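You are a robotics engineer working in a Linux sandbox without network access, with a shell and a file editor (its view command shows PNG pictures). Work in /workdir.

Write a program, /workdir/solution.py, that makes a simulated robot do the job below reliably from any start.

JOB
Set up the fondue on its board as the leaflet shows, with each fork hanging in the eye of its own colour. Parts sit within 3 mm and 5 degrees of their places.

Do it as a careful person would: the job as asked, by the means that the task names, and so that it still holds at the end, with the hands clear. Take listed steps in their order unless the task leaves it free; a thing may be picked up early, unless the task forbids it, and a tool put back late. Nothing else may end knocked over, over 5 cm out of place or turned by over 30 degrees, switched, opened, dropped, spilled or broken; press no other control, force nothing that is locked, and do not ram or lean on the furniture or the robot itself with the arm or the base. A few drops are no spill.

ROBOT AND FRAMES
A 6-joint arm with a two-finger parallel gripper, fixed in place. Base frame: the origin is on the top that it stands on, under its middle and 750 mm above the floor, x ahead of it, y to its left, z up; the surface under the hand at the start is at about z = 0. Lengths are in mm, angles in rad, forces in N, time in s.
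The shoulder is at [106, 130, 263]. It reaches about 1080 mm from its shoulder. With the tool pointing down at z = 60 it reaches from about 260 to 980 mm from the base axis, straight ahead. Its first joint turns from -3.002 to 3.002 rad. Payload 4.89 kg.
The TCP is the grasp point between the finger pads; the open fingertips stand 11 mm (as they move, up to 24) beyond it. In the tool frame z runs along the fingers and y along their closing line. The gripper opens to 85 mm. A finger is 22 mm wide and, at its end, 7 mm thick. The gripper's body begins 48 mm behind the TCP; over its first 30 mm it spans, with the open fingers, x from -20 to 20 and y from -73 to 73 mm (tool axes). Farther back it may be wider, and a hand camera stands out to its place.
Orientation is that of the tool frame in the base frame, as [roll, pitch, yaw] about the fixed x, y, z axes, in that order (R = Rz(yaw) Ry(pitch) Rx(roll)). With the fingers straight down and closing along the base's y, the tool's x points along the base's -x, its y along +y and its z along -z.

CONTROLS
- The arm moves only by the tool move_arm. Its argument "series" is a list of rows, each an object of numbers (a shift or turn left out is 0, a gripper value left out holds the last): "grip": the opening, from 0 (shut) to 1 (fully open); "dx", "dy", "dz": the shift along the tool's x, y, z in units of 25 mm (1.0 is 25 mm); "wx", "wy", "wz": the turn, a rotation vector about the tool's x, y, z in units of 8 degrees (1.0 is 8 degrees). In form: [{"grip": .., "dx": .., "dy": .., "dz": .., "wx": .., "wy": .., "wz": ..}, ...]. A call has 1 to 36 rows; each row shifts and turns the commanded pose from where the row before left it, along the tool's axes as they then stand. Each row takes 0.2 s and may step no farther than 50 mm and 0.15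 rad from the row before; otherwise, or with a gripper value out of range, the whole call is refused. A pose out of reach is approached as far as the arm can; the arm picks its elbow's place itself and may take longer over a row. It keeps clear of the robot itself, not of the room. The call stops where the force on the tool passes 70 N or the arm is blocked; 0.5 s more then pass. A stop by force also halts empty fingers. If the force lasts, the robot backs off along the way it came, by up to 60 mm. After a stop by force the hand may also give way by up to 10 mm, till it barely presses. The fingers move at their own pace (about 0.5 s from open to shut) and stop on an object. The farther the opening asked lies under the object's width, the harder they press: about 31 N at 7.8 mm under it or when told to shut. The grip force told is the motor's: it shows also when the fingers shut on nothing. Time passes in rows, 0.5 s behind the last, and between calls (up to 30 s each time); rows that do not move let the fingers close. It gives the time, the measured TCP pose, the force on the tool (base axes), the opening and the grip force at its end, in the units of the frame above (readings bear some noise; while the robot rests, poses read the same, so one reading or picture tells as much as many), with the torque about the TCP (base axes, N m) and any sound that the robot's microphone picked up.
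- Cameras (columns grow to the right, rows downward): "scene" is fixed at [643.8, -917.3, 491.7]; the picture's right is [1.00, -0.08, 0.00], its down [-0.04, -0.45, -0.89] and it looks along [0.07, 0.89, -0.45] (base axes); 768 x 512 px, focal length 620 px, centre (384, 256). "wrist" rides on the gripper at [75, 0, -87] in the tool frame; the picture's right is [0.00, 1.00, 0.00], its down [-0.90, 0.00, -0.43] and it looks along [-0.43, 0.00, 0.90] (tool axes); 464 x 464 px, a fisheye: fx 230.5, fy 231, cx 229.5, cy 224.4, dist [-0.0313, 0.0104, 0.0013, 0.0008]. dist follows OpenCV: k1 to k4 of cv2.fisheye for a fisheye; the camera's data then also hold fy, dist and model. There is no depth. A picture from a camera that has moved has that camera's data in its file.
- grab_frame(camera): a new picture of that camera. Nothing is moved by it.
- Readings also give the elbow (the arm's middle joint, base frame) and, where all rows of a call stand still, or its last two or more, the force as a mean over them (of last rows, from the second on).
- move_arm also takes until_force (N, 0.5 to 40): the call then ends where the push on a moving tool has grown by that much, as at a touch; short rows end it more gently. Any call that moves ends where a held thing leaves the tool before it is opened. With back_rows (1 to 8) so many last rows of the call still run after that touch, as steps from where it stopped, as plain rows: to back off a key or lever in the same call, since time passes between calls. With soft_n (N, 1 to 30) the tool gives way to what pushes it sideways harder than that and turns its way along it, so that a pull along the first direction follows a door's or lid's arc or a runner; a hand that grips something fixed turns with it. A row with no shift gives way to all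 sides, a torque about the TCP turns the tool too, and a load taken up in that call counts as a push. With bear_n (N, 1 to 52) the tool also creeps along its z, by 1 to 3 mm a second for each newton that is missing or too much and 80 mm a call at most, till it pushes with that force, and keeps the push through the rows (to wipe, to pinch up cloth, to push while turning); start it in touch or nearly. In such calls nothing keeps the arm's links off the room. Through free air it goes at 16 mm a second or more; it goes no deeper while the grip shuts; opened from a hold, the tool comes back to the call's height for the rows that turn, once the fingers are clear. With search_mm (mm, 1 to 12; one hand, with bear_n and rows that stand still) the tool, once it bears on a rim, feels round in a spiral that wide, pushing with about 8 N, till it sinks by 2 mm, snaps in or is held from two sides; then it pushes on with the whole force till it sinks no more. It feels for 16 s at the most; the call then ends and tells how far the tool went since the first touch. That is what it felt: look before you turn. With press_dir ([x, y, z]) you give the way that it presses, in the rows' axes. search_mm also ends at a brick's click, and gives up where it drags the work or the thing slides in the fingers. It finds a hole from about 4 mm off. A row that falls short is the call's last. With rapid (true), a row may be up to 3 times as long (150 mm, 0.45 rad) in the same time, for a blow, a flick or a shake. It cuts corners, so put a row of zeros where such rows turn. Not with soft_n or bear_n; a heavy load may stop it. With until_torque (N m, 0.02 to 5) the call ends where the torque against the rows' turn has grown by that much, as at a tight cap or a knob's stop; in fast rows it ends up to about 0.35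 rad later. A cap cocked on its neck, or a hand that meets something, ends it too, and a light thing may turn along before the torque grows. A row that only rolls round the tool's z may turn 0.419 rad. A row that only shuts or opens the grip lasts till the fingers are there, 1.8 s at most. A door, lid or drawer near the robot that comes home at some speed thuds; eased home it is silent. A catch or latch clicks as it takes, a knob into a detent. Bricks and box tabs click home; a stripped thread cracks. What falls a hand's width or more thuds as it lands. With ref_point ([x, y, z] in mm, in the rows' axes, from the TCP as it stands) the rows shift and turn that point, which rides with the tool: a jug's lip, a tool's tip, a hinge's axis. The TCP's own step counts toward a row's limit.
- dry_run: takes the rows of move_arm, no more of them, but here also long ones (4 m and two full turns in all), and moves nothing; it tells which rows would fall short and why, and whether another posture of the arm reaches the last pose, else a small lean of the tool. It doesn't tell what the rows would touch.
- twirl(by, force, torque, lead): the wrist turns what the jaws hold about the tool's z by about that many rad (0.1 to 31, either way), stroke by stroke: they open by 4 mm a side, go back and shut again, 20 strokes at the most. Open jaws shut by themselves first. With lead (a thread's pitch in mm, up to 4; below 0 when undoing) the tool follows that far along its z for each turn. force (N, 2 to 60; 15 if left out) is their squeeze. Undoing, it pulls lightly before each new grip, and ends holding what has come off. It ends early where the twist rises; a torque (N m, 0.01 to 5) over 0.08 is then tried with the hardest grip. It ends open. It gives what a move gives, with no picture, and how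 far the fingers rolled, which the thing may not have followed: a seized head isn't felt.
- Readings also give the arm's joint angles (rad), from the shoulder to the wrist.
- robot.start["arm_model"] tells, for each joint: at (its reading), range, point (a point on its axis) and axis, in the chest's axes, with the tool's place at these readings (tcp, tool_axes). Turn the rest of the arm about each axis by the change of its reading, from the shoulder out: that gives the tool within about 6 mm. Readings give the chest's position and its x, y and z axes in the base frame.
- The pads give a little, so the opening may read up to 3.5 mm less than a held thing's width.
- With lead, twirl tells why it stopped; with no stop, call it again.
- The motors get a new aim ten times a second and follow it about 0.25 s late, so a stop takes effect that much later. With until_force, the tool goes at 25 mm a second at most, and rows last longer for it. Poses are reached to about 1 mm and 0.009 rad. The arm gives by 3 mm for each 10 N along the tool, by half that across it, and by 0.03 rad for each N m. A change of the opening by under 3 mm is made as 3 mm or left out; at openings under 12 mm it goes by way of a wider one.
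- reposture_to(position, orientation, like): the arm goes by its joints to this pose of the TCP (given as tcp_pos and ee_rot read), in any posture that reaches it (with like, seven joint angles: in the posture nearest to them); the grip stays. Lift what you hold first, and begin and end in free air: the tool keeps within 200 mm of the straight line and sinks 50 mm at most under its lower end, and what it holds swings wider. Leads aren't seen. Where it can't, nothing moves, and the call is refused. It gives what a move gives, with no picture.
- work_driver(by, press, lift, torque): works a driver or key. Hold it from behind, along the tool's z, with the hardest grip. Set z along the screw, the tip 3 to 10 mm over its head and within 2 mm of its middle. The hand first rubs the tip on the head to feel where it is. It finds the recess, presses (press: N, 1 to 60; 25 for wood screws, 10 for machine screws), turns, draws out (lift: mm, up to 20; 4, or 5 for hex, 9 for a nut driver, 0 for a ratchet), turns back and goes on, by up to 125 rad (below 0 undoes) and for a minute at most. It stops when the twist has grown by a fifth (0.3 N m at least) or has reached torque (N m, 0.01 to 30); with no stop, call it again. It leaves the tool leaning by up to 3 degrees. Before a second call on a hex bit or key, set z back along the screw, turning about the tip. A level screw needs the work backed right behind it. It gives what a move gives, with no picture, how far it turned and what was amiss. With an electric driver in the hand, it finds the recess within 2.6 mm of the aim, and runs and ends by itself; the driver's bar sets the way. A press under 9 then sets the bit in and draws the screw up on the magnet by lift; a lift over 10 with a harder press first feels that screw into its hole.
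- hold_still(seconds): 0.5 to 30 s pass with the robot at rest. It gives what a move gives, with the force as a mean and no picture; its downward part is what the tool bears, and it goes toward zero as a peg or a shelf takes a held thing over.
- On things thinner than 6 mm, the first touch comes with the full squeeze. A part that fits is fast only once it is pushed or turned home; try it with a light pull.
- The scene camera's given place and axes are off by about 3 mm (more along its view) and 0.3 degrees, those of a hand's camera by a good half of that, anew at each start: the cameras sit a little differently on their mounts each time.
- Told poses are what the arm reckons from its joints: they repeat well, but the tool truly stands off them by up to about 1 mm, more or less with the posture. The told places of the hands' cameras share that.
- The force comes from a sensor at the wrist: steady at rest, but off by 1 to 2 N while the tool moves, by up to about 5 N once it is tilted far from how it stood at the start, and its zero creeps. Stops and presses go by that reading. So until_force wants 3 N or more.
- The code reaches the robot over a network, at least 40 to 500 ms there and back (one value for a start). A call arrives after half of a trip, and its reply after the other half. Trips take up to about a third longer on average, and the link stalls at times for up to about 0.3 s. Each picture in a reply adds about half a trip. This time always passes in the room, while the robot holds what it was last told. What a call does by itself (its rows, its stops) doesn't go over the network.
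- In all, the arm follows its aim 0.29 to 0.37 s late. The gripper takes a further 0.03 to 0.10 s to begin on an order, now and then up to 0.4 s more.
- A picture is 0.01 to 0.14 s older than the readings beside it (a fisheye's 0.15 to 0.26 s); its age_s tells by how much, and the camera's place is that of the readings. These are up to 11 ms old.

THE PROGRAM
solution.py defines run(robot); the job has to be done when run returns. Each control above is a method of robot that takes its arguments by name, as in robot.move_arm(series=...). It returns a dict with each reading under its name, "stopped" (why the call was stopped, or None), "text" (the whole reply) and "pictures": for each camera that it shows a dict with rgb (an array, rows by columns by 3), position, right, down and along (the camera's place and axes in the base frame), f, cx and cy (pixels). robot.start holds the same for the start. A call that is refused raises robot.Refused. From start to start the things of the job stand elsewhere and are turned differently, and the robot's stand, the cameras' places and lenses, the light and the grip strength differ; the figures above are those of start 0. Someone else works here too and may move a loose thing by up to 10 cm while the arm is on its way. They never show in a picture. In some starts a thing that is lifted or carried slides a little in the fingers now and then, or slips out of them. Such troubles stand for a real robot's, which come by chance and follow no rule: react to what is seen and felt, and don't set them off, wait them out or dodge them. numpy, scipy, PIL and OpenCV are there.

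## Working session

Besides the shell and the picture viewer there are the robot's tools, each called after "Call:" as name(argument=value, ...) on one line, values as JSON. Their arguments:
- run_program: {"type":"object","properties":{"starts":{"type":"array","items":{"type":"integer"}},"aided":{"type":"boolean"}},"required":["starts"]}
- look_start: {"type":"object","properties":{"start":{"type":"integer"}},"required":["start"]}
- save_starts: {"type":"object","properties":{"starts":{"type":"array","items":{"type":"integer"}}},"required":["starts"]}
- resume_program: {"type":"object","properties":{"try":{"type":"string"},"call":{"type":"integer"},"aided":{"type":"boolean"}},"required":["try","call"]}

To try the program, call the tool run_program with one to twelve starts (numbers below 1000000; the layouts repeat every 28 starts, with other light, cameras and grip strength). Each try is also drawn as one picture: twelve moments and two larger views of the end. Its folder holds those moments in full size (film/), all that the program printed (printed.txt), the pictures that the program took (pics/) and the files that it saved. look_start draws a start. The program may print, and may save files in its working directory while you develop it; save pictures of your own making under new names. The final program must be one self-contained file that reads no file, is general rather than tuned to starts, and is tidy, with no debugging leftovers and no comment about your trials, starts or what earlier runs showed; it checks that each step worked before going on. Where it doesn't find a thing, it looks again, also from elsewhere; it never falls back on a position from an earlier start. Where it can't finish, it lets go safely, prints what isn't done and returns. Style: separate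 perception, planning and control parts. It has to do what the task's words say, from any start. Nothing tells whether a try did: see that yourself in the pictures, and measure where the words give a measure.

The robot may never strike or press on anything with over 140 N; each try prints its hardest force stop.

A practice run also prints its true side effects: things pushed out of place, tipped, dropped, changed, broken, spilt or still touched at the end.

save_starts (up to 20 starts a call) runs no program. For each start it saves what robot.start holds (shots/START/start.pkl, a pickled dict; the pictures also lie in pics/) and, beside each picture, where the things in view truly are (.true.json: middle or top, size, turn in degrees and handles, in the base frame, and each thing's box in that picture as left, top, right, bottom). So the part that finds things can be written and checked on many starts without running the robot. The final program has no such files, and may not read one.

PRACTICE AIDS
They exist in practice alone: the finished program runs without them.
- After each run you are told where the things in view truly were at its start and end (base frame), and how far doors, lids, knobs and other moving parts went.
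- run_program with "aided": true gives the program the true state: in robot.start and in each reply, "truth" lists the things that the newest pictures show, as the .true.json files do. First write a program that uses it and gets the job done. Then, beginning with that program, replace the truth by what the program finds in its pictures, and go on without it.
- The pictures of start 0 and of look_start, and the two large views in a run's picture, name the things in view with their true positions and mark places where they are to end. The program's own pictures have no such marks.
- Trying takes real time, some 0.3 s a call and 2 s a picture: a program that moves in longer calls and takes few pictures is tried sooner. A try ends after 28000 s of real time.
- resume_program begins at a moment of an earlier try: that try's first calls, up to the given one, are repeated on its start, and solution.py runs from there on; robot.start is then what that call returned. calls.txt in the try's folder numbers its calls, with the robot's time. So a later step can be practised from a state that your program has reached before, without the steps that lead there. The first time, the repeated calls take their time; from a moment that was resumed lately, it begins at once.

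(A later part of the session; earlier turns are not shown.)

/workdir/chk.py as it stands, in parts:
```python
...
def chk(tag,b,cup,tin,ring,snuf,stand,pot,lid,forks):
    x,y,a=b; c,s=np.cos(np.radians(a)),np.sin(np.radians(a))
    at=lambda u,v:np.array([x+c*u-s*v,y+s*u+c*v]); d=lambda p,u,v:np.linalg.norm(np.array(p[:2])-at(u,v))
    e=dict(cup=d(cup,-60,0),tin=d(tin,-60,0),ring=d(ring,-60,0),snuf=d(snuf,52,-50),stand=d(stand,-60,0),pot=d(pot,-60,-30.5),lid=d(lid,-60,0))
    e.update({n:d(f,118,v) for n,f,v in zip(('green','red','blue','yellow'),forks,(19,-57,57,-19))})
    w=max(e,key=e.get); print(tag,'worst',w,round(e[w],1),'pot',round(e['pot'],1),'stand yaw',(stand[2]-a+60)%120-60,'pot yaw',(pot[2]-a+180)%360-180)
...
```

Call:
run_program(starts=[1015,2008,2011,2014,2015,2007,2016,2017,2018,2019], aided=true)

```text
start 1015: the program ran to its end; ended at 858 s after 472 calls; force stops 0; side effects: none; picture: runs/034_start1015/film.png
truly, at the start (base frame, mm): fondue board middle [645.0, 69.0, 68.0], turned 49.0 degrees; burner cup middle [1077.0, 217.0, 12.0], turned 160.0 degrees; fuel tin middle [668.0, -141.0, 20.0], turned -106.0 degrees; flame ring middle [754.0, -44.0, 8.0], turned 41.0 degrees; snuffer middle [838.0, 57.0, 16.0], turned 16.0 degrees; iron stand middle [931.0, 139.0, 43.0], turned -138.0 degrees; fondue pot middle [861.0, 306.0, 36.0], turned 131.0 degrees; pot lid middle [430.0, -131.0, 20.0], turned 49.0 degrees; fondue fork middle [574.0, -324.0, 20.0], turned -54.0 degrees; fondue fork middle [552.0, -295.0, 20.0], turned -54.0 degrees; fondue fork middle [531.0, -266.0, 20.0], turned -54.0 degrees; fondue fork middle [510.0, -237.0, 20.0], turned -54.0 degrees; fork rest middle [540.0, -282.0, 12.0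], turned -144.0 degrees
truly, at the end (base frame, mm): fondue board middle [645.0, 69.0, 68.0], turned 49.0 degrees; burner cup middle [605.0, 24.0, 30.0], turned 65.0 degrees; fuel tin middle [606.0, 24.0, 42.0], turned -93.0 degrees; flame ring middle [605.0, 24.0, 58.0], turned 42.0 degrees; snuffer middle [716.0, 76.0, 34.0], turned 41.0 degrees; iron stand middle [606.0, 24.0, 61.0], turned 169.0 degrees; fondue pot middle [628.0, 4.0, 133.0], turned 50.0 degrees; pot lid middle [606.0, 23.0, 182.0], turned 80.0 degrees; fondue fork middle [708.0, 171.0, 113.0], turned 99.0 degrees; fondue fork middle [765.0, 121.0, 113.0], turned 28.0 degrees; fondue fork middle [680.0, 196.0, 113.0], turned 108.0 degrees; fondue fork middle [737.0, 146.0, 113.0], turned 116.0 degrees; leaflet middle [571.0, 344.0, 133.0], turned 39.0 degrees
The fondue is set up.
[4.0] | rim | rim | r+0 | s1 | [99.0] | 52 yellow fork: forced | [-4.0] | rim | y+0 | s-0 | [6.5] | g-1 | g+0 | s3 | [-7.0] | b+1 | b+0 | s1

start 2008: the program ran to its end; ended at 1429 s after 731 calls; force stops 0; side effects: none; picture: runs/034_start2008/film.png
truly, at the start (base frame, mm): fondue board middle [602.0, -122.0, 68.0], turned -5.0 degrees; burner cup middle [1048.0, -247.0, 12.0], turned -166.0 degrees; fuel tin middle [512.0, -335.0, 20.0], turned -85.0 degrees; flame ring middle [635.0, -310.0, 8.0], turned 16.0 degrees; snuffer middle [714.0, -302.0, 16.0], turned -1.0 degrees; iron stand middle [863.0, -285.0, 43.0], turned -24.0 degrees; fondue pot middle [933.0, -99.0, 36.0], turned 81.0 degrees; pot lid middle [323.0, 23.0, 20.0], turned -85.0 degrees; fondue fork middle [342.0, -281.0, 20.0], turned -81.0 degrees; fondue fork middle [336.0, -245.0, 20.0], turned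 -81.0 degrees; fondue fork middle [331.0, -210.0, 20.0], turned -81.0 degrees; fondue fork middle [325.0, -174.0, 20.0], turned -81.0 degrees; leaflet middle [740.0, 173.0, 133.0], turned -15.0 degrees
truly, at the end (base frame, mm): fondue board middle [602.0, -122.0, 68.0], turned -5.0 degrees; burner cup middle [542.0, -118.0, 30.0], turned -88.0 degrees; fuel tin middle [542.0, -118.0, 42.0], turned -65.0 degrees; flame ring middle [543.0, -118.0, 58.0], turned 29.0 degrees; snuffer middle [650.0, -177.0, 34.0], turned 6.0 degrees; iron stand middle [542.0, -118.0, 61.0], turned -5.0 degrees; fondue pot middle [539.0, -146.0, 133.0], turned -4.0 degrees; pot lid middle [543.0, -117.0, 182.0], turned -98.0 degrees; fondue fork middle [721.0, -113.0, 113.0], turned 57.0 degrees; fondue fork middle [715.0, -189.0, 113.0], turned -46.0 degrees; fondue fork middle [724.0, -75.0, 113.0], turned 43.0 degrees; fondue fork middle [718.0, -151.0, 113.0], turned 22.0 degrees; leaflet middle [740.0, 173.0, 133.0], turned -15.0 degrees
The fondue is set up.
42 pot lid: it slipped out of the fingers | 49 ?pot lid | 49 pot lid: it is not where it was | [-7.0] | rim | rim | rim | r+1 | rim | r+0 | s9 | [6.5] | rim | rim | rim | rim | rim | rim | 70 yellow fork: it does not go into its seat | [4.0] | rim | rim | y+0 | s0 | [99.0] | 89 green fork: forced | [-4.0] | rim | g+0 | s0 | [0] | b+0 | s-0

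start 2011: the program ran to its end; ended at 1052 s after 534 calls; force stops 0; side effects: none; picture: runs/034_start2011/film.png
truly, at the start (base frame, mm): fondue board middle [670.0, -1.0, 68.0], turned 41.0 degrees; burner cup middle [1064.0, 206.0, 12.0], turned -147.0 degrees; fuel tin middle [535.0, 95.0, 20.0], turned -83.0 degrees; flame ring middle [709.0, -198.0, 8.0], turned -24.0 degrees; snuffer middle [988.0, 267.0, 16.0], turned -61.0 degrees; iron stand middle [936.0, 117.0, 43.0], turned 46.0 degrees; fondue pot middle [861.0, 312.0, 36.0], turned 129.0 degrees; pot lid middle [343.0, -54.0, 20.0], turned -69.0 degrees; fondue fork middle [502.0, -286.0, 20.0], turned -75.0 degrees; fondue fork middle [493.0, -251.0, 20.0], turned -75.0 degrees; fondue fork middle [484.0, -216.0, 20.0], turned -75.0 degrees; fondue fork middle [475.0, -181.0, 20.0], turned -75.0 degrees; fork rest middle [486.0, -234.0, 12.0], turned -165.0 degrees
truly, at the end (base frame, mm): fondue board middle [670.0, -1.0, 68.0], turned 41.0 degrees; burner cup middle [625.0, -40.0, 30.0], turned 114.0 degrees; fuel tin middle [625.0, -41.0, 42.0], turned -96.0 degrees; flame ring middle [625.0, -40.0, 58.0], turned -12.0 degrees; snuffer middle [742.0, -4.0, 34.0], turned -31.0 degrees; iron stand middle [625.0, -41.0, 61.0], turned 42.0 degrees; fondue pot middle [645.0, -64.0, 133.0], turned 41.0 degrees; pot lid middle [625.0, -40.0, 182.0], turned -69.0 degrees; fondue fork middle [745.0, 92.0, 113.0], turned 84.0 degrees; fondue fork middle [795.0, 35.0, 113.0], turned 72.0 degrees; fondue fork middle [721.0, 121.0, 113.0], turned 100.0 degrees; fondue fork middle [771.0, 63.0, 113.0], turned 63.0 degrees; leaflet middle [507.0, 331.0, 133.0], turned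 52.0 degrees
The fondue is set up.
[99.0] | 55 red fork: forced | [4.0] | rim | rim | r+0 | s1 | [-4.0] | rim | rim | rim | rim | rim | y+0 | s1 | [-7.0] | g+1 | g+0 | s3 | [6.5] | b-1 | b+0 | s3

start 2014: the program ran to its end; ended at 1030 s after 498 calls; force stops 0; side effects: none; picture: runs/034_start2014/film.png
truly, at the start (base frame, mm): fondue board middle [654.0, 32.0, 68.0], turned 45.0 degrees; burner cup middle [1082.0, 213.0, 12.0], turned 59.0 degrees; fuel tin middle [805.0, -7.0, 20.0], turned -35.0 degrees; flame ring middle [701.0, -141.0, 8.0], turned -112.0 degrees; snuffer middle [879.0, 19.0, 16.0], turned 98.0 degrees; iron stand middle [965.0, 112.0, 43.0], turned -150.0 degrees; fondue pot middle [882.0, 307.0, 36.0], turned -30.0 degrees; pot lid middle [364.0, -22.0, 20.0], turned -45.0 degrees; fondue fork middle [514.0, -313.0, 20.0], turned -38.0 degrees; fondue fork middle [485.0, -291.0, 20.0], turned -38.0 degrees; fondue fork middle [457.0, -269.0, 20.0], turned -38.0 degrees; fondue fork middle [428.0, -247.0, 20.0], turned -38.0 degrees; leaflet middle [561.0, 305.0, 133.0], turned 40.0 degrees
truly, at the end (base frame, mm): fondue board middle [654.0, 32.0, 68.0], turned 45.0 degrees; burner cup middle [612.0, -10.0, 30.0], turned 129.0 degrees; fuel tin middle [612.0, -11.0, 42.0], turned -14.0 degrees; flame ring middle [612.0, -11.0, 58.0], turned -102.0 degrees; snuffer middle [726.0, 34.0, 34.0], turned 113.0 degrees; iron stand middle [612.0, -10.0, 61.0], turned 165.0 degrees; fondue pot middle [633.0, -33.0, 133.0], turned 44.0 degrees; pot lid middle [612.0, -10.0, 182.0], turned -30.0 degrees; fondue fork middle [724.0, 129.0, 113.0], turned 94.0 degrees; fondue fork middle [778.0, 75.0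, 113.0], turned 80.0 degrees; fondue fork middle [697.0, 156.0, 113.0], turned 104.0 degrees; fondue fork middle [751.0, 102.0, 113.0], turned 87.0 degrees; leaflet middle [559.0, 307.0, 133.0], turned 40.0 degrees
The fondue is set up.
[99.0] | 53 red fork: forced | [-7.0] | r+1 | r+0 | s0 | [-4.0] | rim | y+0 | s0 | [4.0] | rim | rim | g+0 | s0 | [6.5] | b-1 | b+0 | s1

start 2015: the program ran to its end; ended at 894 s after 501 calls; force stops 0; side effects: none; picture: runs/034_start2015/film.png
truly, at the start (base frame, mm): fondue board middle [681.0, 42.0, 68.0], turned 40.0 degrees; burner cup middle [1083.0, 241.0, 12.0], turned -121.0 degrees; fuel tin middle [684.0, -194.0, 20.0], turned 126.0 degrees; flame ring middle [775.0, -111.0, 8.0], turned -81.0 degrees; snuffer middle [859.0, -3.0, 16.0], turned 97.0 degrees; iron stand middle [957.0, 135.0, 43.0], turned 169.0 degrees; fondue pot middle [856.0, 311.0, 36.0], turned 141.0 degrees; pot lid middle [442.0, -94.0, 20.0], turned 60.0 degrees; fondue fork middle [581.0, -309.0, 20.0], turned -45.0 degrees; fondue fork middle [555.0, -283.0, 20.0], turned -45.0 degrees; fondue fork middle [530.0, -258.0, 20.0], turned -45.0 degrees; fondue fork middle [504.0, -232.0, 20.0], turned -45.0 degrees; fork rest middle [541.0, -272.0, 12.0], turned -135.0 degrees
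truly, at the end (base frame, mm): fondue board middle [681.0, 42.0, 68.0], turned 40.0 degrees; burner cup middle [636.0, 3.0, 30.0], turned 134.0 degrees; fuel tin middle [635.0, 2.0, 42.0], turned 142.0 degrees; flame ring middle [635.0, 3.0, 58.0], turned -77.0 degrees; snuffer middle [753.0, 37.0, 34.0], turned 125.0 degrees; iron stand middle [635.0, 2.0, 61.0], turned 160.0 degrees; fondue pot middle [655.0, -20.0, 133.0], turned 40.0 degrees; pot lid middle [635.0, 2.0, 182.0], turned 82.0 degrees; fondue fork middle [759.0, 132.0, 113.0], turned 92.0 degrees; fondue fork middle [808.0, 75.0, 113.0], turned 15.0 degrees; fondue fork middle [734.0, 161.0, 113.0], turned 100.0 degrees; fondue fork middle [783.0, 104.0, 113.0], turned 116.0 degrees; leaflet middle [590.0, 364.0, 133.0], turned 40.0 degrees
The fondue is set up.
[6.5] | rim | rim | rim | rim | r-1 | rim | rim | rim | r+0 | s1 | [99.0] | 55 yellow fork: forced | [-7.0] | y+1 | y+0 | s3 | [-4.0] | rim | g+0 | s1 | [4.0] | b+0 | s1

start 2007: the program ran to its end; ended at 1148 s after 687 calls; force stops 0; side effects: none; picture: runs/034_start2007/film.png
truly, at the start (base frame, mm): fondue board middle [486.0, -430.0, 68.0], turned -12.0 degrees; burner cup middle [964.0, -511.0, 12.0], turned 93.0 degrees; fuel tin middle [364.0, -628.0, 20.0], turned 45.0 degrees; flame ring middle [452.0, -628.0, 8.0], turned 103.0 degrees; snuffer middle [568.0, -623.0, 16.0], turned 10.0 degrees; iron stand middle [762.0, -612.0, 43.0], turned 45.0 degrees; fondue pot middle [806.0, -421.0, 36.0], turned 87.0 degrees; pot lid middle [210.0, -339.0, 20.0], turned -19.0 degrees; fondue fork middle [149.0, -615.0, 20.0], turned -80.0 degrees; fondue fork middle [143.0, -580.0, 20.0], turned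 -80.0 degrees; fondue fork middle [137.0, -544.0, 20.0], turned -80.0 degrees; fondue fork middle [131.0, -509.0, 20.0], turned -80.0 degrees; fork rest middle [138.0, -563.0, 12.0], turned -170.0 degrees; leaflet middle [597.0, -145.0, 133.0], turned 1.0 degrees
truly, at the end (base frame, mm): fondue board middle [486.0, -430.0, 68.0], turned -12.0 degrees; burner cup middle [427.0, -418.0, 30.0], turned 130.0 degrees; fuel tin middle [427.0, -418.0, 42.0], turned 62.0 degrees; flame ring middle [427.0, -418.0, 58.0], turned 108.0 degrees; snuffer middle [527.0, -490.0, 34.0], turned 34.0 degrees; iron stand middle [428.0, -417.0, 61.0], turned -11.0 degrees; fondue pot middle [421.0, -447.0, 133.0], turned -12.0 degrees; pot lid middle [427.0, -418.0, 182.0], turned 11.0 degrees; fondue fork middle [605.0, -435.0, 113.0], turned 46.0 degrees; fondue fork middle [591.0, -509.0, 113.0], turned 34.0 degrees; fondue fork middle [613.0, -398.0, 113.0], turned 36.0 degrees; fondue fork middle [598.0, -472.0, 113.0], turned 50.0 degrees; leaflet middle [598.0, -144.0, 133.0], turned 1.0 degrees
The fondue is set up.
[99.0] | 55 red fork: forced | [-7.0] | rim | rim | rim | rim | r+1 | rim | rim | r+1 | rim | rim | rim | rim | rim | rim | 63 red fork: it does not go into its seat | [-4.0] | rim | r+0 | s0 | [4.0] | rim | rim | y+0 | s-0 | [6.5] | g-1 | g+0 | s1 | [0] | b+0 | s0

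start 2016: the program ran to its end; ended at 884 s after 529 calls; force stops 0; side effects: none; picture: runs/034_start2016/film.png
truly, at the start (base frame, mm): fondue board middle [653.0, 15.0, 68.0], turned 46.0 degrees; burner cup middle [1062.0, 237.0, 12.0], turned -122.0 degrees; fuel tin middle [742.0, -163.0, 20.0], turned 51.0 degrees; flame ring middle [795.0, -79.0, 8.0], turned 93.0 degrees; snuffer middle [631.0, -220.0, 16.0], turned 136.0 degrees; iron stand middle [943.0, 82.0, 43.0], turned -140.0 degrees; fondue pot middle [845.0, 237.0, 36.0], turned -35.0 degrees; pot lid middle [387.0, -140.0, 20.0], turned 23.0 degrees; fondue fork middle [550.0, -369.0, 20.0], turned -52.0 degrees; fondue fork middle [528.0, -341.0, 20.0], turned -52.0 degrees; fondue fork middle [506.0, -313.0, 20.0], turned -52.0 degrees; fondue fork middle [484.0, -284.0, 20.0], turned -52.0 degrees; fork rest middle [515.0, -328.0, 12.0], turned -142.0 degrees
truly, at the end (base frame, mm): fondue board middle [707.0, 62.0, 68.0], turned 45.0 degrees; burner cup middle [665.0, 20.0, 30.0], turned -69.0 degrees; fuel tin middle [666.0, 20.0, 42.0], turned 66.0 degrees; flame ring middle [665.0, 19.0, 58.0], turned 100.0 degrees; snuffer middle [780.0, 63.0, 34.0], turned -167.0 degrees; iron stand middle [664.0, 19.0, 61.0], turned 165.0 degrees; fondue pot middle [685.0, -3.0, 133.0], turned 43.0 degrees; pot lid middle [665.0, 20.0, 182.0], turned 63.0 degrees; fondue fork middle [777.0, 158.0, 113.0], turned 102.0 degrees; fondue fork middle [831.0, 105.0, 113.0], turned 72.0 degrees; fondue fork middle [751.0, 186.0, 113.0], turned 107.0 degrees; fondue fork middle [804.0, 131.0, 113.0], turned 83.0 degrees; leaflet middle [499.0, 328.0, 133.0], turned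 63.0 degrees
The fondue is set up.
9 ?fondue board | [99.0] | 59 red fork: forced | [4.0] | rim | r-1 | r+0 | s0 | [6.5] | y-1 | y+0 | s3 | [-7.0] | g+1 | g+0 | s3 | [-4.0] | rim | rim | b+1 | b+0 | s0

start 2017: the program ran to its end; ended at 1088 s after 669 calls; force stops 0; side effects: none; picture: runs/034_start2017/film.png
truly, at the start (base frame, mm): fondue board middle [609.0, -158.0, 68.0], turned 180.0 degrees; burner cup middle [1057.0, -242.0, 12.0], turned -158.0 degrees; fuel tin middle [478.0, -321.0, 20.0], turned 165.0 degrees; flame ring middle [577.0, -311.0, 8.0], turned -17.0 degrees; snuffer middle [731.0, -304.0, 16.0], turned -33.0 degrees; iron stand middle [869.0, -279.0, 43.0], turned 54.0 degrees; fondue pot middle [944.0, -82.0, 36.0], turned 98.0 degrees; pot lid middle [314.0, -83.0, 20.0], turned 3.0 degrees; fondue fork middle [238.0, -329.0, 20.0], turned -78.0 degrees; fondue fork middle [231.0, -294.0, 20.0], turned -78.0 degrees; fondue fork middle [223.0, -259.0, 20.0], turned -78.0 degrees; fondue fork middle [216.0, -223.0, 20.0], turned -78.0 degrees; leaflet middle [677.0, 176.0, 133.0], turned -7.0 degrees
truly, at the end (base frame, mm): fondue board middle [609.0, -158.0, 68.0], turned 180.0 degrees; burner cup middle [669.0, -159.0, 30.0], turned -92.0 degrees; fuel tin middle [670.0, -159.0, 42.0], turned -165.0 degrees; flame ring middle [670.0, -160.0, 58.0], turned 12.0 degrees; snuffer middle [558.0, -108.0, 34.0], turned -70.0 degrees; iron stand middle [669.0, -159.0, 61.0], turned 60.0 degrees; fondue pot middle [669.0, -129.0, 133.0], turned 179.0 degrees; pot lid middle [669.0, -159.0, 182.0], turned 3.0 degrees; fondue fork middle [491.0, -176.0, 113.0], turned 121.0 degrees; fondue fork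 middle [491.0, -100.0, 113.0], turned 12.0 degrees; fondue fork middle [491.0, -215.0, 113.0], turned 128.0 degrees; fondue fork middle [491.0, -139.0, 113.0], turned 120.0 degrees; leaflet middle [677.0, 176.0, 133.0], turned -7.0 degrees
The fondue is set up.
[4.0] | rim | rim | rim | rim | rim | rim | 50 red fork: it does not go into its seat | [-4.0] | rim | rim | rim | rim | r+1 | rim | rim | rim | r+0 | s12 | [6.5] | y-1 | y+0 | s1 | [99.0] | 74 green fork: forced | [-7.0] | g+1 | g+0 | s1 | [0] | b+0 | s0

start 2018: the program ran to its end; ended at 1499 s after 883 calls; force stops 0; side effects: none; picture: runs/034_start2018/film.png
truly, at the start (base frame, mm): fondue board middle [469.0, -140.0, 68.0], turned 1.0 degrees; burner cup middle [1019.0, -290.0, 12.0], turned -113.0 degrees; fuel tin middle [579.0, -337.0, 20.0], turned -60.0 degrees; flame ring middle [432.0, -385.0, 8.0], turned 2.0 degrees; snuffer middle [868.0, -360.0, 16.0], turned -119.0 degrees; iron stand middle [741.0, -348.0, 43.0], turned -71.0 degrees; fondue pot middle [850.0, -136.0, 36.0], turned 103.0 degrees; pot lid middle [207.0, -82.0, 20.0], turned 13.0 degrees; fondue fork middle [140.0, -392.0, 20.0], turned -99.0 degrees; fondue fork middle [146.0, -356.0, 20.0], turned -99.0 degrees; fondue fork middle [151.0, -321.0, 20.0], turned -99.0 degrees; fondue fork middle [157.0, -285.0, 20.0], turned -99.0 degrees; fork rest middle [146.0, -338.0, 12.0], turned 171.0 degrees
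truly, at the end (base frame, mm): fondue board middle [432.0, -208.0, 68.0], turned -5.0 degrees; burner cup middle [372.0, -204.0, 30.0], turned 158.0 degrees; fuel tin middle [373.0, -204.0, 42.0], turned -100.0 degrees; flame ring middle [372.0, -204.0, 58.0], turned 10.0 degrees; snuffer middle [479.0, -262.0, 34.0], turned -117.0 degrees; iron stand middle [372.0, -204.0, 61.0], turned -125.0 degrees; fondue pot middle [368.0, -234.0, 133.0], turned -5.0 degrees; pot lid middle [370.0, -205.0, 182.0], turned -51.0 degrees; fondue fork middle [551.0, -199.0, 113.0], turned 64.0 degrees; fondue fork middle [546.0, -274.0, 113.0], turned -1.0 degrees; fondue fork middle [554.0, -161.0, 113.0], turned 9.0 degrees; fondue fork middle [549.0, -236.0, 113.0], turned 41.0 degrees; leaflet middle [583.0, 123.0, 133.0], turned -4.0 degrees
The fondue is set up.
9 ?fondue board | [99.0] | 64 red fork: forced | [-7.0] | rim | rim | rim | rim | r+1 | rim | rim | rim | rim | rim | rim | 89 red fork: it does not go into its seat | [6.5] | rim | rim | rim | rim | rim | rim | 98 red fork: it does not go into its seat | [-4.0] | rim | r+0 | s0 | [4.0] | rim | rim | y+0 | s1 | [0] | g+0 | s-0 | [0] | b+0 | s-0

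start 2019: the program ran to its end; ended at 1168 s after 638 calls; force stops 0; side effects: none; picture: runs/034_start2019/film.png
truly, at the start (base frame, mm): fondue board middle [552.0, -159.0, 68.0], turned -5.0 degrees; burner cup middle [961.0, -313.0, 12.0], turned -127.0 degrees; fuel tin middle [453.0, -335.0, 20.0], turned -137.0 degrees; flame ring middle [595.0, -348.0, 8.0], turned -13.0 degrees; snuffer middle [329.0, -335.0, 16.0], turned -5.0 degrees; iron stand middle [778.0, -351.0, 43.0], turned 82.0 degrees; fondue pot middle [854.0, -162.0, 36.0], turned 102.0 degrees; pot lid middle [248.0, -133.0, 20.0], turned 26.0 degrees; fondue fork middle [184.0, -384.0, 20.0], turned -91.0 degrees; fondue fork middle [184.0, -348.0, 20.0], turned -91.0 degrees; fondue fork middle [185.0, -312.0, 20.0], turned -91.0 degrees; fondue fork middle [185.0, -276.0, 20.0], turned -91.0 degrees; fork rest middle [182.0, -330.0, 12.0], turned 179.0 degrees
truly, at the end (base frame, mm): fondue board middle [552.0, -159.0, 68.0], turned -5.0 degrees; burner cup middle [493.0, -155.0, 30.0], turned -139.0 degrees; fuel tin middle [493.0, -155.0, 42.0], turned -118.0 degrees; flame ring middle [493.0, -154.0, 58.0], turned 1.0 degrees; snuffer middle [600.0, -213.0, 34.0], turned 35.0 degrees; iron stand middle [493.0, -155.0, 61.0], turned 115.0 degrees; fondue pot middle [490.0, -185.0, 133.0], turned -4.0 degrees; pot lid middle [493.0, -155.0, 182.0], turned 32.0 degrees; fondue fork middle [672.0, -150.0, 113.0], turned 40.0 degrees; fondue fork middle [665.0, -225.0, 113.0], turned 9.0 degrees; fondue fork middle [674.0, -112.0, 113.0], turned 16.0 degrees; fondue fork middle [668.0, -188.0, 113.0], turned -127.0 degrees; leaflet middle [651.0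, 122.0, 133.0], turned 9.0 degrees
The fondue is set up.
42 pot lid: it slipped out of the fingers | [4.0] | rim | r-1 | r+0 | s6 | [99.0] | 63 yellow fork: forced | [6.5] | y-1 | y-1 | rim | rim | y+1 | 72 yellow fork: it does not go into its eye | [-4.0] | rim | y+0 | s1 | [-7.0] | g+1 | g+0 | s1 | [0] | b+0 | s0
```

```bash
cd /workdir && python3 - <<'E'
from chk import chk
chk(1015,(645,69,49),(605,24),(606,24),(605,24),(716,76),(606,24,169),(628,4,50),(606,23),[(708,171),(765,121),(680,196),(737,146)])
chk(2008,(602,-122,-5),(542,-118),(542,-118),(543,-118),(650,-177),(542,-118,-5),(539,-146,-4),(543,-117),[(721,-113),(715,-189),(724,-75),(718,-151)])
chk(2011,(670,-1,41),(625,-40),(625,-41),(625,-40),(742,-4),(625,-41,42),(645,-64,41),(625,-40),[(745,92),(795,35),(721,121),(771,63)])
chk(2014,(654,32,45),(612,-10),(612,-11),(612,-11),(726,34),(612,-10,165),(633,-33,44),(612,-10),[(724,129),(778,75),(697,156),(751,102)])
chk(2015,(681,42,40),(636,3),(635,2),(635,3),(753,37),(635,2,160),(655,-20,40),(635,2),[(759,132),(808,75),(734,161),(783,104)])
chk(2007,(486,-430,-12),(427,-418),(427,-418),(427,-418),(527,-490),(428,-417,-11),(421,-447,-12),(427,-418),[(605,-435),(591,-509),(613,-398),(598,-472)])
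chk(2016,(707,62,45),(665,20),(666,20),(665,19),(780,63),(664,19,165),(685,-3,43),(665,20),[(777,158),(831,105),(751,186),(804,131)])
chk(2017,(609,-158,180),(669,-159),(670,-159),(670,-160),(558,-108),(669,-159,60),(669,-129,179),(669,-159),[(491,-176),(491,-100),(491,-215),(491,-139)])
chk(2018,(432,-208,-5),(372,-204),(373,-204),(372,-204),(479,-262),(372,-204,-125),(368,-234,-5),(370,-205),[(551,-199),(546,-274),(554,-161),(549,-236)])
chk(2019,(552,-159,-5),(493,-155),(493,-155),(493,-154),(600,-213),(493,-155,115),(490,-185,-4),(493,-155),[(672,-150),(665,-225),(674,-112),(668,-188)])
E
cp final.py solution.py; cp final.py final_v34.py; cp -r src src_v34; python3 lint.py; md5sum solution.py; awk 'length>120' solution.py | wc -l; grep -n -i -E "start [0-9]|trial|debug|truth|pickle|open\(" solution.py; cat src/c0_world.py src/f2_scout.py
```

```text
1015 worst snuf 1.0 pot 0.7 stand yaw 0 pot yaw 1
2008 worst ring 1.5 pot 1.3 stand yaw 0 pot yaw 1
2011 worst red 2.2 pot 0.7 stand yaw 1 pot yaw 0
2014 worst pot 1.0 pot 1.0 stand yaw 0 pot yaw -1
2015 worst tin 1.4 pot 0.4 stand yaw 0 pot yaw 0
2007 worst red 1.9 pot 0.4 stand yaw 1 pot yaw 0
2016 worst pot 1.5 pot 1.5 stand yaw 0 pot yaw -2
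2017 worst ring 2.2 pot 1.5 stand yaw 0 pot yaw -1
2018 worst lid 3.2 pot 1.8 stand yaw 0 pot yaw 0
2019 worst cup 1.5 pot 0.9 stand yaw 0 pot yaw 1
unused run 2322
5091a367add367f03a1445f9a1b1a270  solution.py
0


@dataclass
class Part:
    """Where a part goes and how it is taken."""
    seat: np.ndarray  # its pose on the board
    entry: float  # how far it sinks from first meeting its seat
    hover: float  # the height over its seat at which it is brought in
    width: float = 0.0  # of what the fingers close on
    height: float = 0.0  # of the pads' lowest corner over the part's foot
    radius: float = 0.0  # of the hold from the part's axis, where it is taken by its wall


PARTS = {
    "burner cup": Part(flat(*BURNER, 18), 7, 45, 58, 11),
    "fuel tin": Part(flat(*BURNER, 22), 20, 55, 48, 25),
    "flame ring": Part(flat(*BURNER, 50), 12, 48, 57, 3),
    "snuffer": Part(flat(*SNUFFER_SEAT, 18), 7, 45, 18, 15),
    "iron stand": Part(flat(*BURNER, 18), 9, 85, 19.4, 66, 54.3),
    "fondue pot": Part(flat(*BURNER, 97, HANDLE_TURN), 7, 45, 6, 44, 67),
    "pot lid": Part(flat(*BURNER, 162.5), 7, 42, 25.5, 23),
    **{fork: Part(ORIGIN, FORK_BLADE, FORK_BLADE + 28) for fork in FORKS},
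}


@dataclass
class Toppling:
    """How a part may come to rest after a fall, and where it is then taken."""
    tilts: tuple  # about its x axis, in degrees
    width: float
    height: float  # of the hold, in the part's frame


TOPPLING = {"fuel tin": Toppling((90,), 46.5, 19), "snuffer": Toppling((118,), 40.6, 4),
            "iron stand": Toppling((40, 67, 180), 19.4, 80)}  # at 40 degrees, two legs jam in their sockets


def tilted(name, tilt):
    """The pose of a part that touches the table at the origin, tilted by so many degrees about its x axis."""
    T, shape = spin(X, tilt * DEG), SHAPES[name]
    x, y, _ = carry(T, shape.balls[:, :3]).mean(0)
    return moved(T, (-x, -y, -shape.bottom(T)))


def is_toppled(name, T):
    return name in TOPPLING and lean_of(T) > 30 * DEG


def misfit(name, A, B):
    """How far apart two poses of a part are, at its foot or its middle, and the greater of the angles that matter."""
    shape = SHAPES[name]
    points = np.array([(0, 0, 0), (shape.balls.min(0) + shape.balls.max(0))[:3] / 2])
    angle = np.arccos(np.clip(A[:3, 2] @ B[:3, 2], -1, 1))
    if name in KEYED:
        angle = max(angle, abs(wrap(difference(A, B)[5], TURN / shape.symmetry)))
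    return np.linalg.norm(carry(A, points) - carry(B, points), axis=1).max(), angle


def is_askew(name, T):
    """Whether a part stands or lies otherwise than flat."""
    return abs(T[2, 2]) > np.sin(4 * DEG) if name in FORKS else lean_of(T) > 3 * DEG


class World:
    """Where things are believed to be."""

    def __init__(self):
        self.shapes = {**SHAPES, BOARD: board_shape()}
        self.poses, self.eye_colours, self.seated = {}, [], []
        self.doubts = set()  # things that may not be where they are believed to be
        self.unseen = []  # solids that stand for room that hasn't been searched yet
        self.table = None

    def solids(self, *without):
        return [solid for name, T in self.poses.items() if name not in without
                for solid in self.shapes[name].solids_at(T)]

    def whereabouts(self, name):
        """The room in which a thing may be if it has been moved."""
        radius, top = {BOARD: (300, 205), "leaflet": (320, TALLEST), "iron stand": (190, 125)}.get(name, (170, 90))
        return Tube(shift(*self.poses[name][:2, 3]), radius, 0, top)

    def hazards(self, *without):
        return self.unseen + [self.whereabouts(name) for name in self.doubts - set(without) if name in self.poses]

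    def seat(self, name):
        if name in FORKS:
            return self.poses[BOARD] @ pose(EYES[self.eye_colours.index(name.split()[0])])
        return self.poses[BOARD] @ PARTS[name].seat

    def is_over_board(self, point, margin=10.0):
        solids = self.shapes[BOARD].solids_at(self.poses[BOARD]) if BOARD in self.poses else []
        return nearest(solids, point * (1, 1, 0)) < margin

    def forks_on_rest(self):
        return [name for name in FORKS if name in self.poses and abs(self.poses[name][2, 3] - FORK_REST_HEIGHT) < 2
                and abs(self.poses[name][2, 2]) < 0.03]

    def relocate(self, name, T):
        """Notes a thing's new pose; what stands on the board or lies on the fork rest goes along."""
        riders = self.seated if name == BOARD and name in self.poses else []
        if name in self.forks_on_rest() and abs(T[2, 3] - FORK_REST_HEIGHT) < 2 and "fork rest" in self.poses:
            if np.linalg.norm(T[:3, 3] - self.poses[name][:3, 3]) > 10:
                riders = ["fork rest", *self.forks_on_rest()]
        self.poses.update({rider: T @ inverse(self.poses[name]) @ self.poses[rider] for rider in riders})
        self.poses[name] = T

    def with_poses(self, changes):
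        """A copy in which some things stand elsewhere, or are gone (None)."""
        other = copy(self)
        other.poses = {name: T for name, T in {**self.poses, **changes}.items() if T is not None}
        return other

    def place_fork_rest(self):
        forks = np.array([self.poses[name] for name in self.forks_on_rest()])
        if len(forks):
            (x, y, _), tines = forks[:, :3, 3].mean(0), -forks[:, :3, 2].sum(0)
            self.poses["fork rest"] = flat(x, y, 0, np.arctan2(tines[1], tines[0]))

    def outline_table(self):
        """The table reaches at least as far as the things that stand on it."""
        feet = [circle(100)]
        for name, T in self.poses.items():
            feet.append(carry(T, self.shapes[name].balls[:, :3])[:, :2])
        self.table = ConvexHull(np.vstack(feet)).equations

    def depth_on_table(self, points):
        return -(points[..., :2] @ self.table[:, :2].T + self.table[:, 2]).max(-1)


# ======================================================================================
# Looking round
# ======================================================================================

FINDING_ORDER = [BOARD, "leaflet", "pot lid", "fondue pot", "iron stand", *FORKS,
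                 "fuel tin", "flame ring", "snuffer", "burner cup"]
WORKSPACE = (-200, -1000), (1300, 700)
LOW_THINGS = Box(ORIGIN, (170, -1000, 0), (1400, 800, 100))

# Where the camera looks (distance and bearing from the first joint), which way it faces from there, and its slant.
FAN = [(430, 25, 0, 10), (640, 12, 65, 22), (860, 16, 0, 28), (860, -12, 0, 28), (600, -22, 65, 22), (430, -20, 0, 10),
       (860, -40, 0, 28), (780, -68, 0, 28), (460, -68, 0, 10)]
WIDER_FAN = [(600, -95, 0, 22), (620, -50, -65, 22), (930, -26, 0, 33), (650, -5, -65, 22), (930, 4, 0, 33),
             (780, 40, 0, 28), (500, 60, 0, 15)]


class Scout:
    """Moves the hand's camera about to find things and to check on them."""

    def __init__(self, pilot):
        self.pilot, self.arm, self.world = pilot, pilot.arm, pilot.world
        self.trusted = set()  # things that were doubted at a glance, and then found in their place

    def look(self):
        """A view from where the hand is. Loose things near by that it doesn't show in their place come into doubt."""
        world, load, view = self.world, self.pilot.load, self.arm.look()
        if load:
            world.poses[load.name] = view.tool @ load.in_hand
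        skipped = {*world.seated, *world.doubts, *self.trusted, load and load.name}
        for name, T in world.poses.items():
            if name in FINDING_ORDER and name not in skipped and np.linalg.norm(T[:3, 3] - view.camera[:3, 3]) < 450:
                fit = self.fit(name, [view], freedom=NUDGED, reaches=(3, 2, 1.5))
                if fit.points > (40 if name in PARTS else 150) and fit.support < 0.12:
                    world.doubts.add(name)
        return view

    def bearing(self, place):
        return np.arctan2(*(place - self.pilot.kin.base)[1::-1])

    def view_of(self, target, distance, turn, slants):
        """A view of a place, facing this far round from the arm's own direction; None if that is out of reach."""
        for slant, farther in product(slants, (0, 60, 130)):
            tool = looking_at(target, distance + farther, self.bearing(target) + turn * DEG, slant * DEG)
            if self.pilot.is_free(tool, Arm.FULL_GAP) and self.pilot.go(tool, Arm.FULL_GAP):
                return self.look()
        return None

    def views_round(self, target, distance, turns=(0, 70, -70)):
        views = [self.view_of(target, distance, turn, (25, 38, 12, 50)) for turn in turns]
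        return [view for view in views if view]

    def sweep(self, fan):
        views = [self.view_of(self.pilot.kin.base * (1, 1, 0) + reach * heading(bearing * DEG),
                              440 / np.cos(slant * DEG), turn, [slant]) for reach, bearing, turn, slant in fan]
        return [view for view in views if view]

    # ---- the first survey

    def survey(self):
        world = self.world
        world.poses.clear()
        world.unseen = [Box(ORIGIN, (200, -1000, 0), (1400, 800, TALLEST))]
        self.pilot.rise_to(TALLEST + 70)
        views = self.sweep(FAN)
        if not self.identify_landmarks(views):
            views += self.sweep(WIDER_FAN)
            if not self.identify_landmarks(views):
                raise Trouble("the board or the leaflet is nowhere to be seen")
        world.unseen = [LOW_THINGS]
        self.calibrate()
        self.identify("leaflet", views)
        missing = [name for name in FINDING_ORDER[2:] if not self.identify(name, views)]
        if missing:
            views += self.sweep(WIDER_FAN)
            for name in missing:
                self.identify(name, views)
        world.place_fork_rest()
        world.outline_table()
        world.unseen = []

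    def identify_landmarks(self, views):
        """Finds the board and the leaflet. The board's likeliest place gives a first measure of the camera's mount."""
        for fit in find(Floorplan(views, *WORKSPACE, 5), self.world, BOARD)[:1]:
            calibrate(best_views(views, fit.pose[:3, 3], 7), self.world.shapes[BOARD], fit.pose)
        return self.identify(BOARD, views) and self.identify("leaflet", views)

    def identify(self, name, views, levels=None):
        """Finds a thing anywhere in the views. Places that are in doubt get a closer view, which is added to them."""
        visited = []
        while True:
            plan = Floorplan(views, *WORKSPACE, 2 if name in PARTS else 5)
            fits = find(plan, self.world, name, levels or [FORK_REST_HEIGHT if name in FORKS else 0])
            if not fits:
                return False
            rivals = [fit for fit in fits[1:] if np.linalg.norm(fit.pose[:3, 3] - fits[0].pose[:3, 3]) > 15]
            doubtful = [fit for fit in [fits[0], *rivals[:2]] if fit.merit > 0.7 * fits[0].merit]
            fresh = [fit.pose[:3, 3] for fit in doubtful
                     if all(np.linalg.norm(fit.pose[:3, 3] - place) > 80 for place in visited)]
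            if (len(doubtful) == 1 and fits[0].merit > SURE) or not fresh or len(visited) > 3:
                break
            visited.append(fresh[0])
            views += self.views_round(fresh[0], 260 if name in PARTS else 420, (35, -35))
        if fits[0].merit > LIKELY:
            self.world.relocate(name, fits[0].pose)
            self.world.doubts.discard(name)
        return fits[0].merit > LIKELY

    def calibrate(self):
        """Measures the board, the colours of its eyes and the camera's mount from several sides."""
        world = self.world
        for _ in range(3):
            if BOARD in world.doubts and not self.search(BOARD):
                break
            views = [self.view_of(carry(world.poses[BOARD], (x, 0, 20)), distance, turn, slants)
                     for x, distance, turn, slants in ((-30, 270, 0, [0, 12]), (50, 280, -100, [25, 12]),
                                                       (50, 280, 100, [25, 12]), (20, 330, 0, [42, 30]))]
            views = [view for view in views if view]
            world.relocate(BOARD, self.fit(BOARD, views[-1:]).pose)
            if len(views) > 1 and min(self.fit(BOARD, [view]).merit for view in views) > LIKELY:
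                world.eye_colours = read_eye_colours(views, world.poses[BOARD])
                world.shapes[BOARD] = board_shape(world.eye_colours)
                world.relocate(BOARD, calibrate(views, world.shapes[BOARD], world.poses[BOARD], world.solids(BOARD)))
                return
            world.doubts.add(BOARD)
        raise Trouble("the board can't be measured")

    # ---- single things

    def fit(self, name, views, guess=None, **options):
        guess = self.world.poses[name] if guess is None else guess
        return fit_pose(views, self.world.shapes[name], guess, others=self.world.solids(name), **options)

    def measure(self, name, views):
        freedom = ASKEW / 2 if is_askew(name, self.world.poses[name]) else ON_TABLE
        return best_fit(views, SHAPES[name], self.world.poses[name], freedom=freedom, others=self.world.solids(name))

    def levels(self, name):
        """The heights at which a thing may stand."""
        if name in FORKS:
            return FORK_REST_HEIGHT, FORK_RADIUS, BOARD_TOP + FORK_RADIUS
        return sorted({0.0, BOARD_TOP, PARTS[name].seat[2, 3]}) if name in PARTS else (0.0,)

    def search(self, name):
        """Finds a thing that may have moved: first round its last place, then all over the table."""
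        world = self.world
        last = world.poses.get(name)
        world.doubts.add(name)
        if last is not None and self.search_round(name, last):
            if np.linalg.norm((world.poses[name] - last)[:3, 3]) < 4:
                self.trusted.add(name)
            return True
        unseen, world.unseen = world.unseen, [LOW_THINGS]
        try:
            self.pilot.rise_to(150)
            views = self.sweep(FAN + WIDER_FAN)
            if self.identify(name, views, self.levels(name)):
                return True
            fits = find_toppled(Floorplan(views, *WORKSPACE, 3), world, name)
            return bool(fits) and self.search_round(name, fits[0].pose)
        finally:
            world.unseen = unseen

    def search_round(self, name, T):
        """Looks for a thing near this pose, with more views unless the first show it plainly."""
        world, place, views = self.world, T[:3, 3] * (1, 1, 0), []
        room = world.with_poses({name: T}).whereabouts(name)
        facing = wrap(yaw_of(T) + 90 * DEG - self.bearing(place)) / DEG if name == "leaflet" else 0
        for turns, is_last in (((35, -35), False), ((100, -100, 0), True)):
            views += self.views_round(place + room.high / 3 * Z, room.radius + 90, facing + np.array(turns))
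            others = world.with_poses(dict.fromkeys(world.doubts | set(world.seated if name == BOARD else [])))
            plan = Floorplan(views, place - room.radius, place + room.radius, room.radius / 110)
            fits = find_anyhow(plan, others, name, self.levels(name), is_last) if views else []
            if fits and fits[0].merit > SURE and (is_last or is_plain(name, fits)):
                world.relocate(name, fits[0].pose)
                world.doubts.discard(name)
                return True
        return False

    def board_is_there(self, view):
        """Checks the board in a view, and takes up any small shift of it."""
        world = self.world
        fit = self.fit(BOARD, [view], freedom=np.array([4, 4, 0.15, 0.001, 0.001, 0.015]))
        shifted = np.abs(carry(fit.pose, EYES[[0, -1]]) - carry(world.poses[BOARD], EYES[[0, -1]])).max()
        if fit.points > 150 and fit.support > 0.5 and shifted > 2:
            world.relocate(BOARD, fit.pose)
        support, points = pooled_support(view, world, [BOARD, *world.seated])
        return support > 0.3 or points < 40

    def measure_load(self, view):
        """Takes up how far a part that is held by its wall has swung round the fingers or slid down in them."""
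        load = self.pilot.load
        fit = self.fit(load.name, [view], freedom=SWUNG, frame=flat(*view.tool[:3, 3]), reaches=(6, 4, 3, 2, 1.5, 1.5))
        if fit.merit > LIKELY:
            load.in_hand = inverse(view.tool) @ fit.pose

    def fit_in_seat(self, name, views, leeway=1.0):
        """The part's fit at its seat; it has no support if it leads away from there."""
        guess = seat = self.world.seat(name)
        if name in FORKS:
            guess = seat = seat @ spin(Z, yaw_of(self.world.poses[name]) - yaw_of(seat))
        elif name in KEYED:
            guess = best_turned(views, SHAPES[name], seat, self.world.solids(name), trust=0.35)
        fit = self.fit(name, views, guess, freedom=NUDGED * (1, 1, 1, 1, 1, 2))
        distance, angle = misfit(name, fit.pose, seat)
        return Fit(fit.pose, fit.support * (distance < 2.8 * leeway and angle < 4 * DEG * leeway), fit.points)

    def is_seated(self, name, views, leeway=1.0):
        """Whether the part is in its place; closer views from the sides are taken if these leave it open."""
        if views and self.fit_in_seat(name, views, leeway).merit > LIKELY / leeway:
            return True
        fit = self.fit_in_seat(name, self.views_round(self.world.seat(name)[:3, 3] + 15 * Z, 230, (50, -50)), leeway)
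        return fit.merit > LIKELY / leeway or fit.points < 40

    def inspect(self):
        """Checks the board and all that has been put on it. The parts hide each other, so the fits get leeway."""
        world = self.world
        views = self.views_round(carry(world.poses[BOARD], (20, 0, 70)), 330, (0, 100, -100))
        if not all([self.board_is_there(view) for view in views]) or BOARD in world.doubts:
            world.doubts.add(BOARD)
            raise Trouble("the board is not where it was")
        fit = self.fit(BOARD, views, freedom=NUDGED)
        if fit.merit > SURE:
            world.relocate(BOARD, fit.pose)
        for name in list(world.seated):
            if self.fit_in_seat(name, views).points > 60 and not self.is_seated(name, views, leeway=1.8):
                world.seated.remove(name)
                world.doubts.add(name)
```

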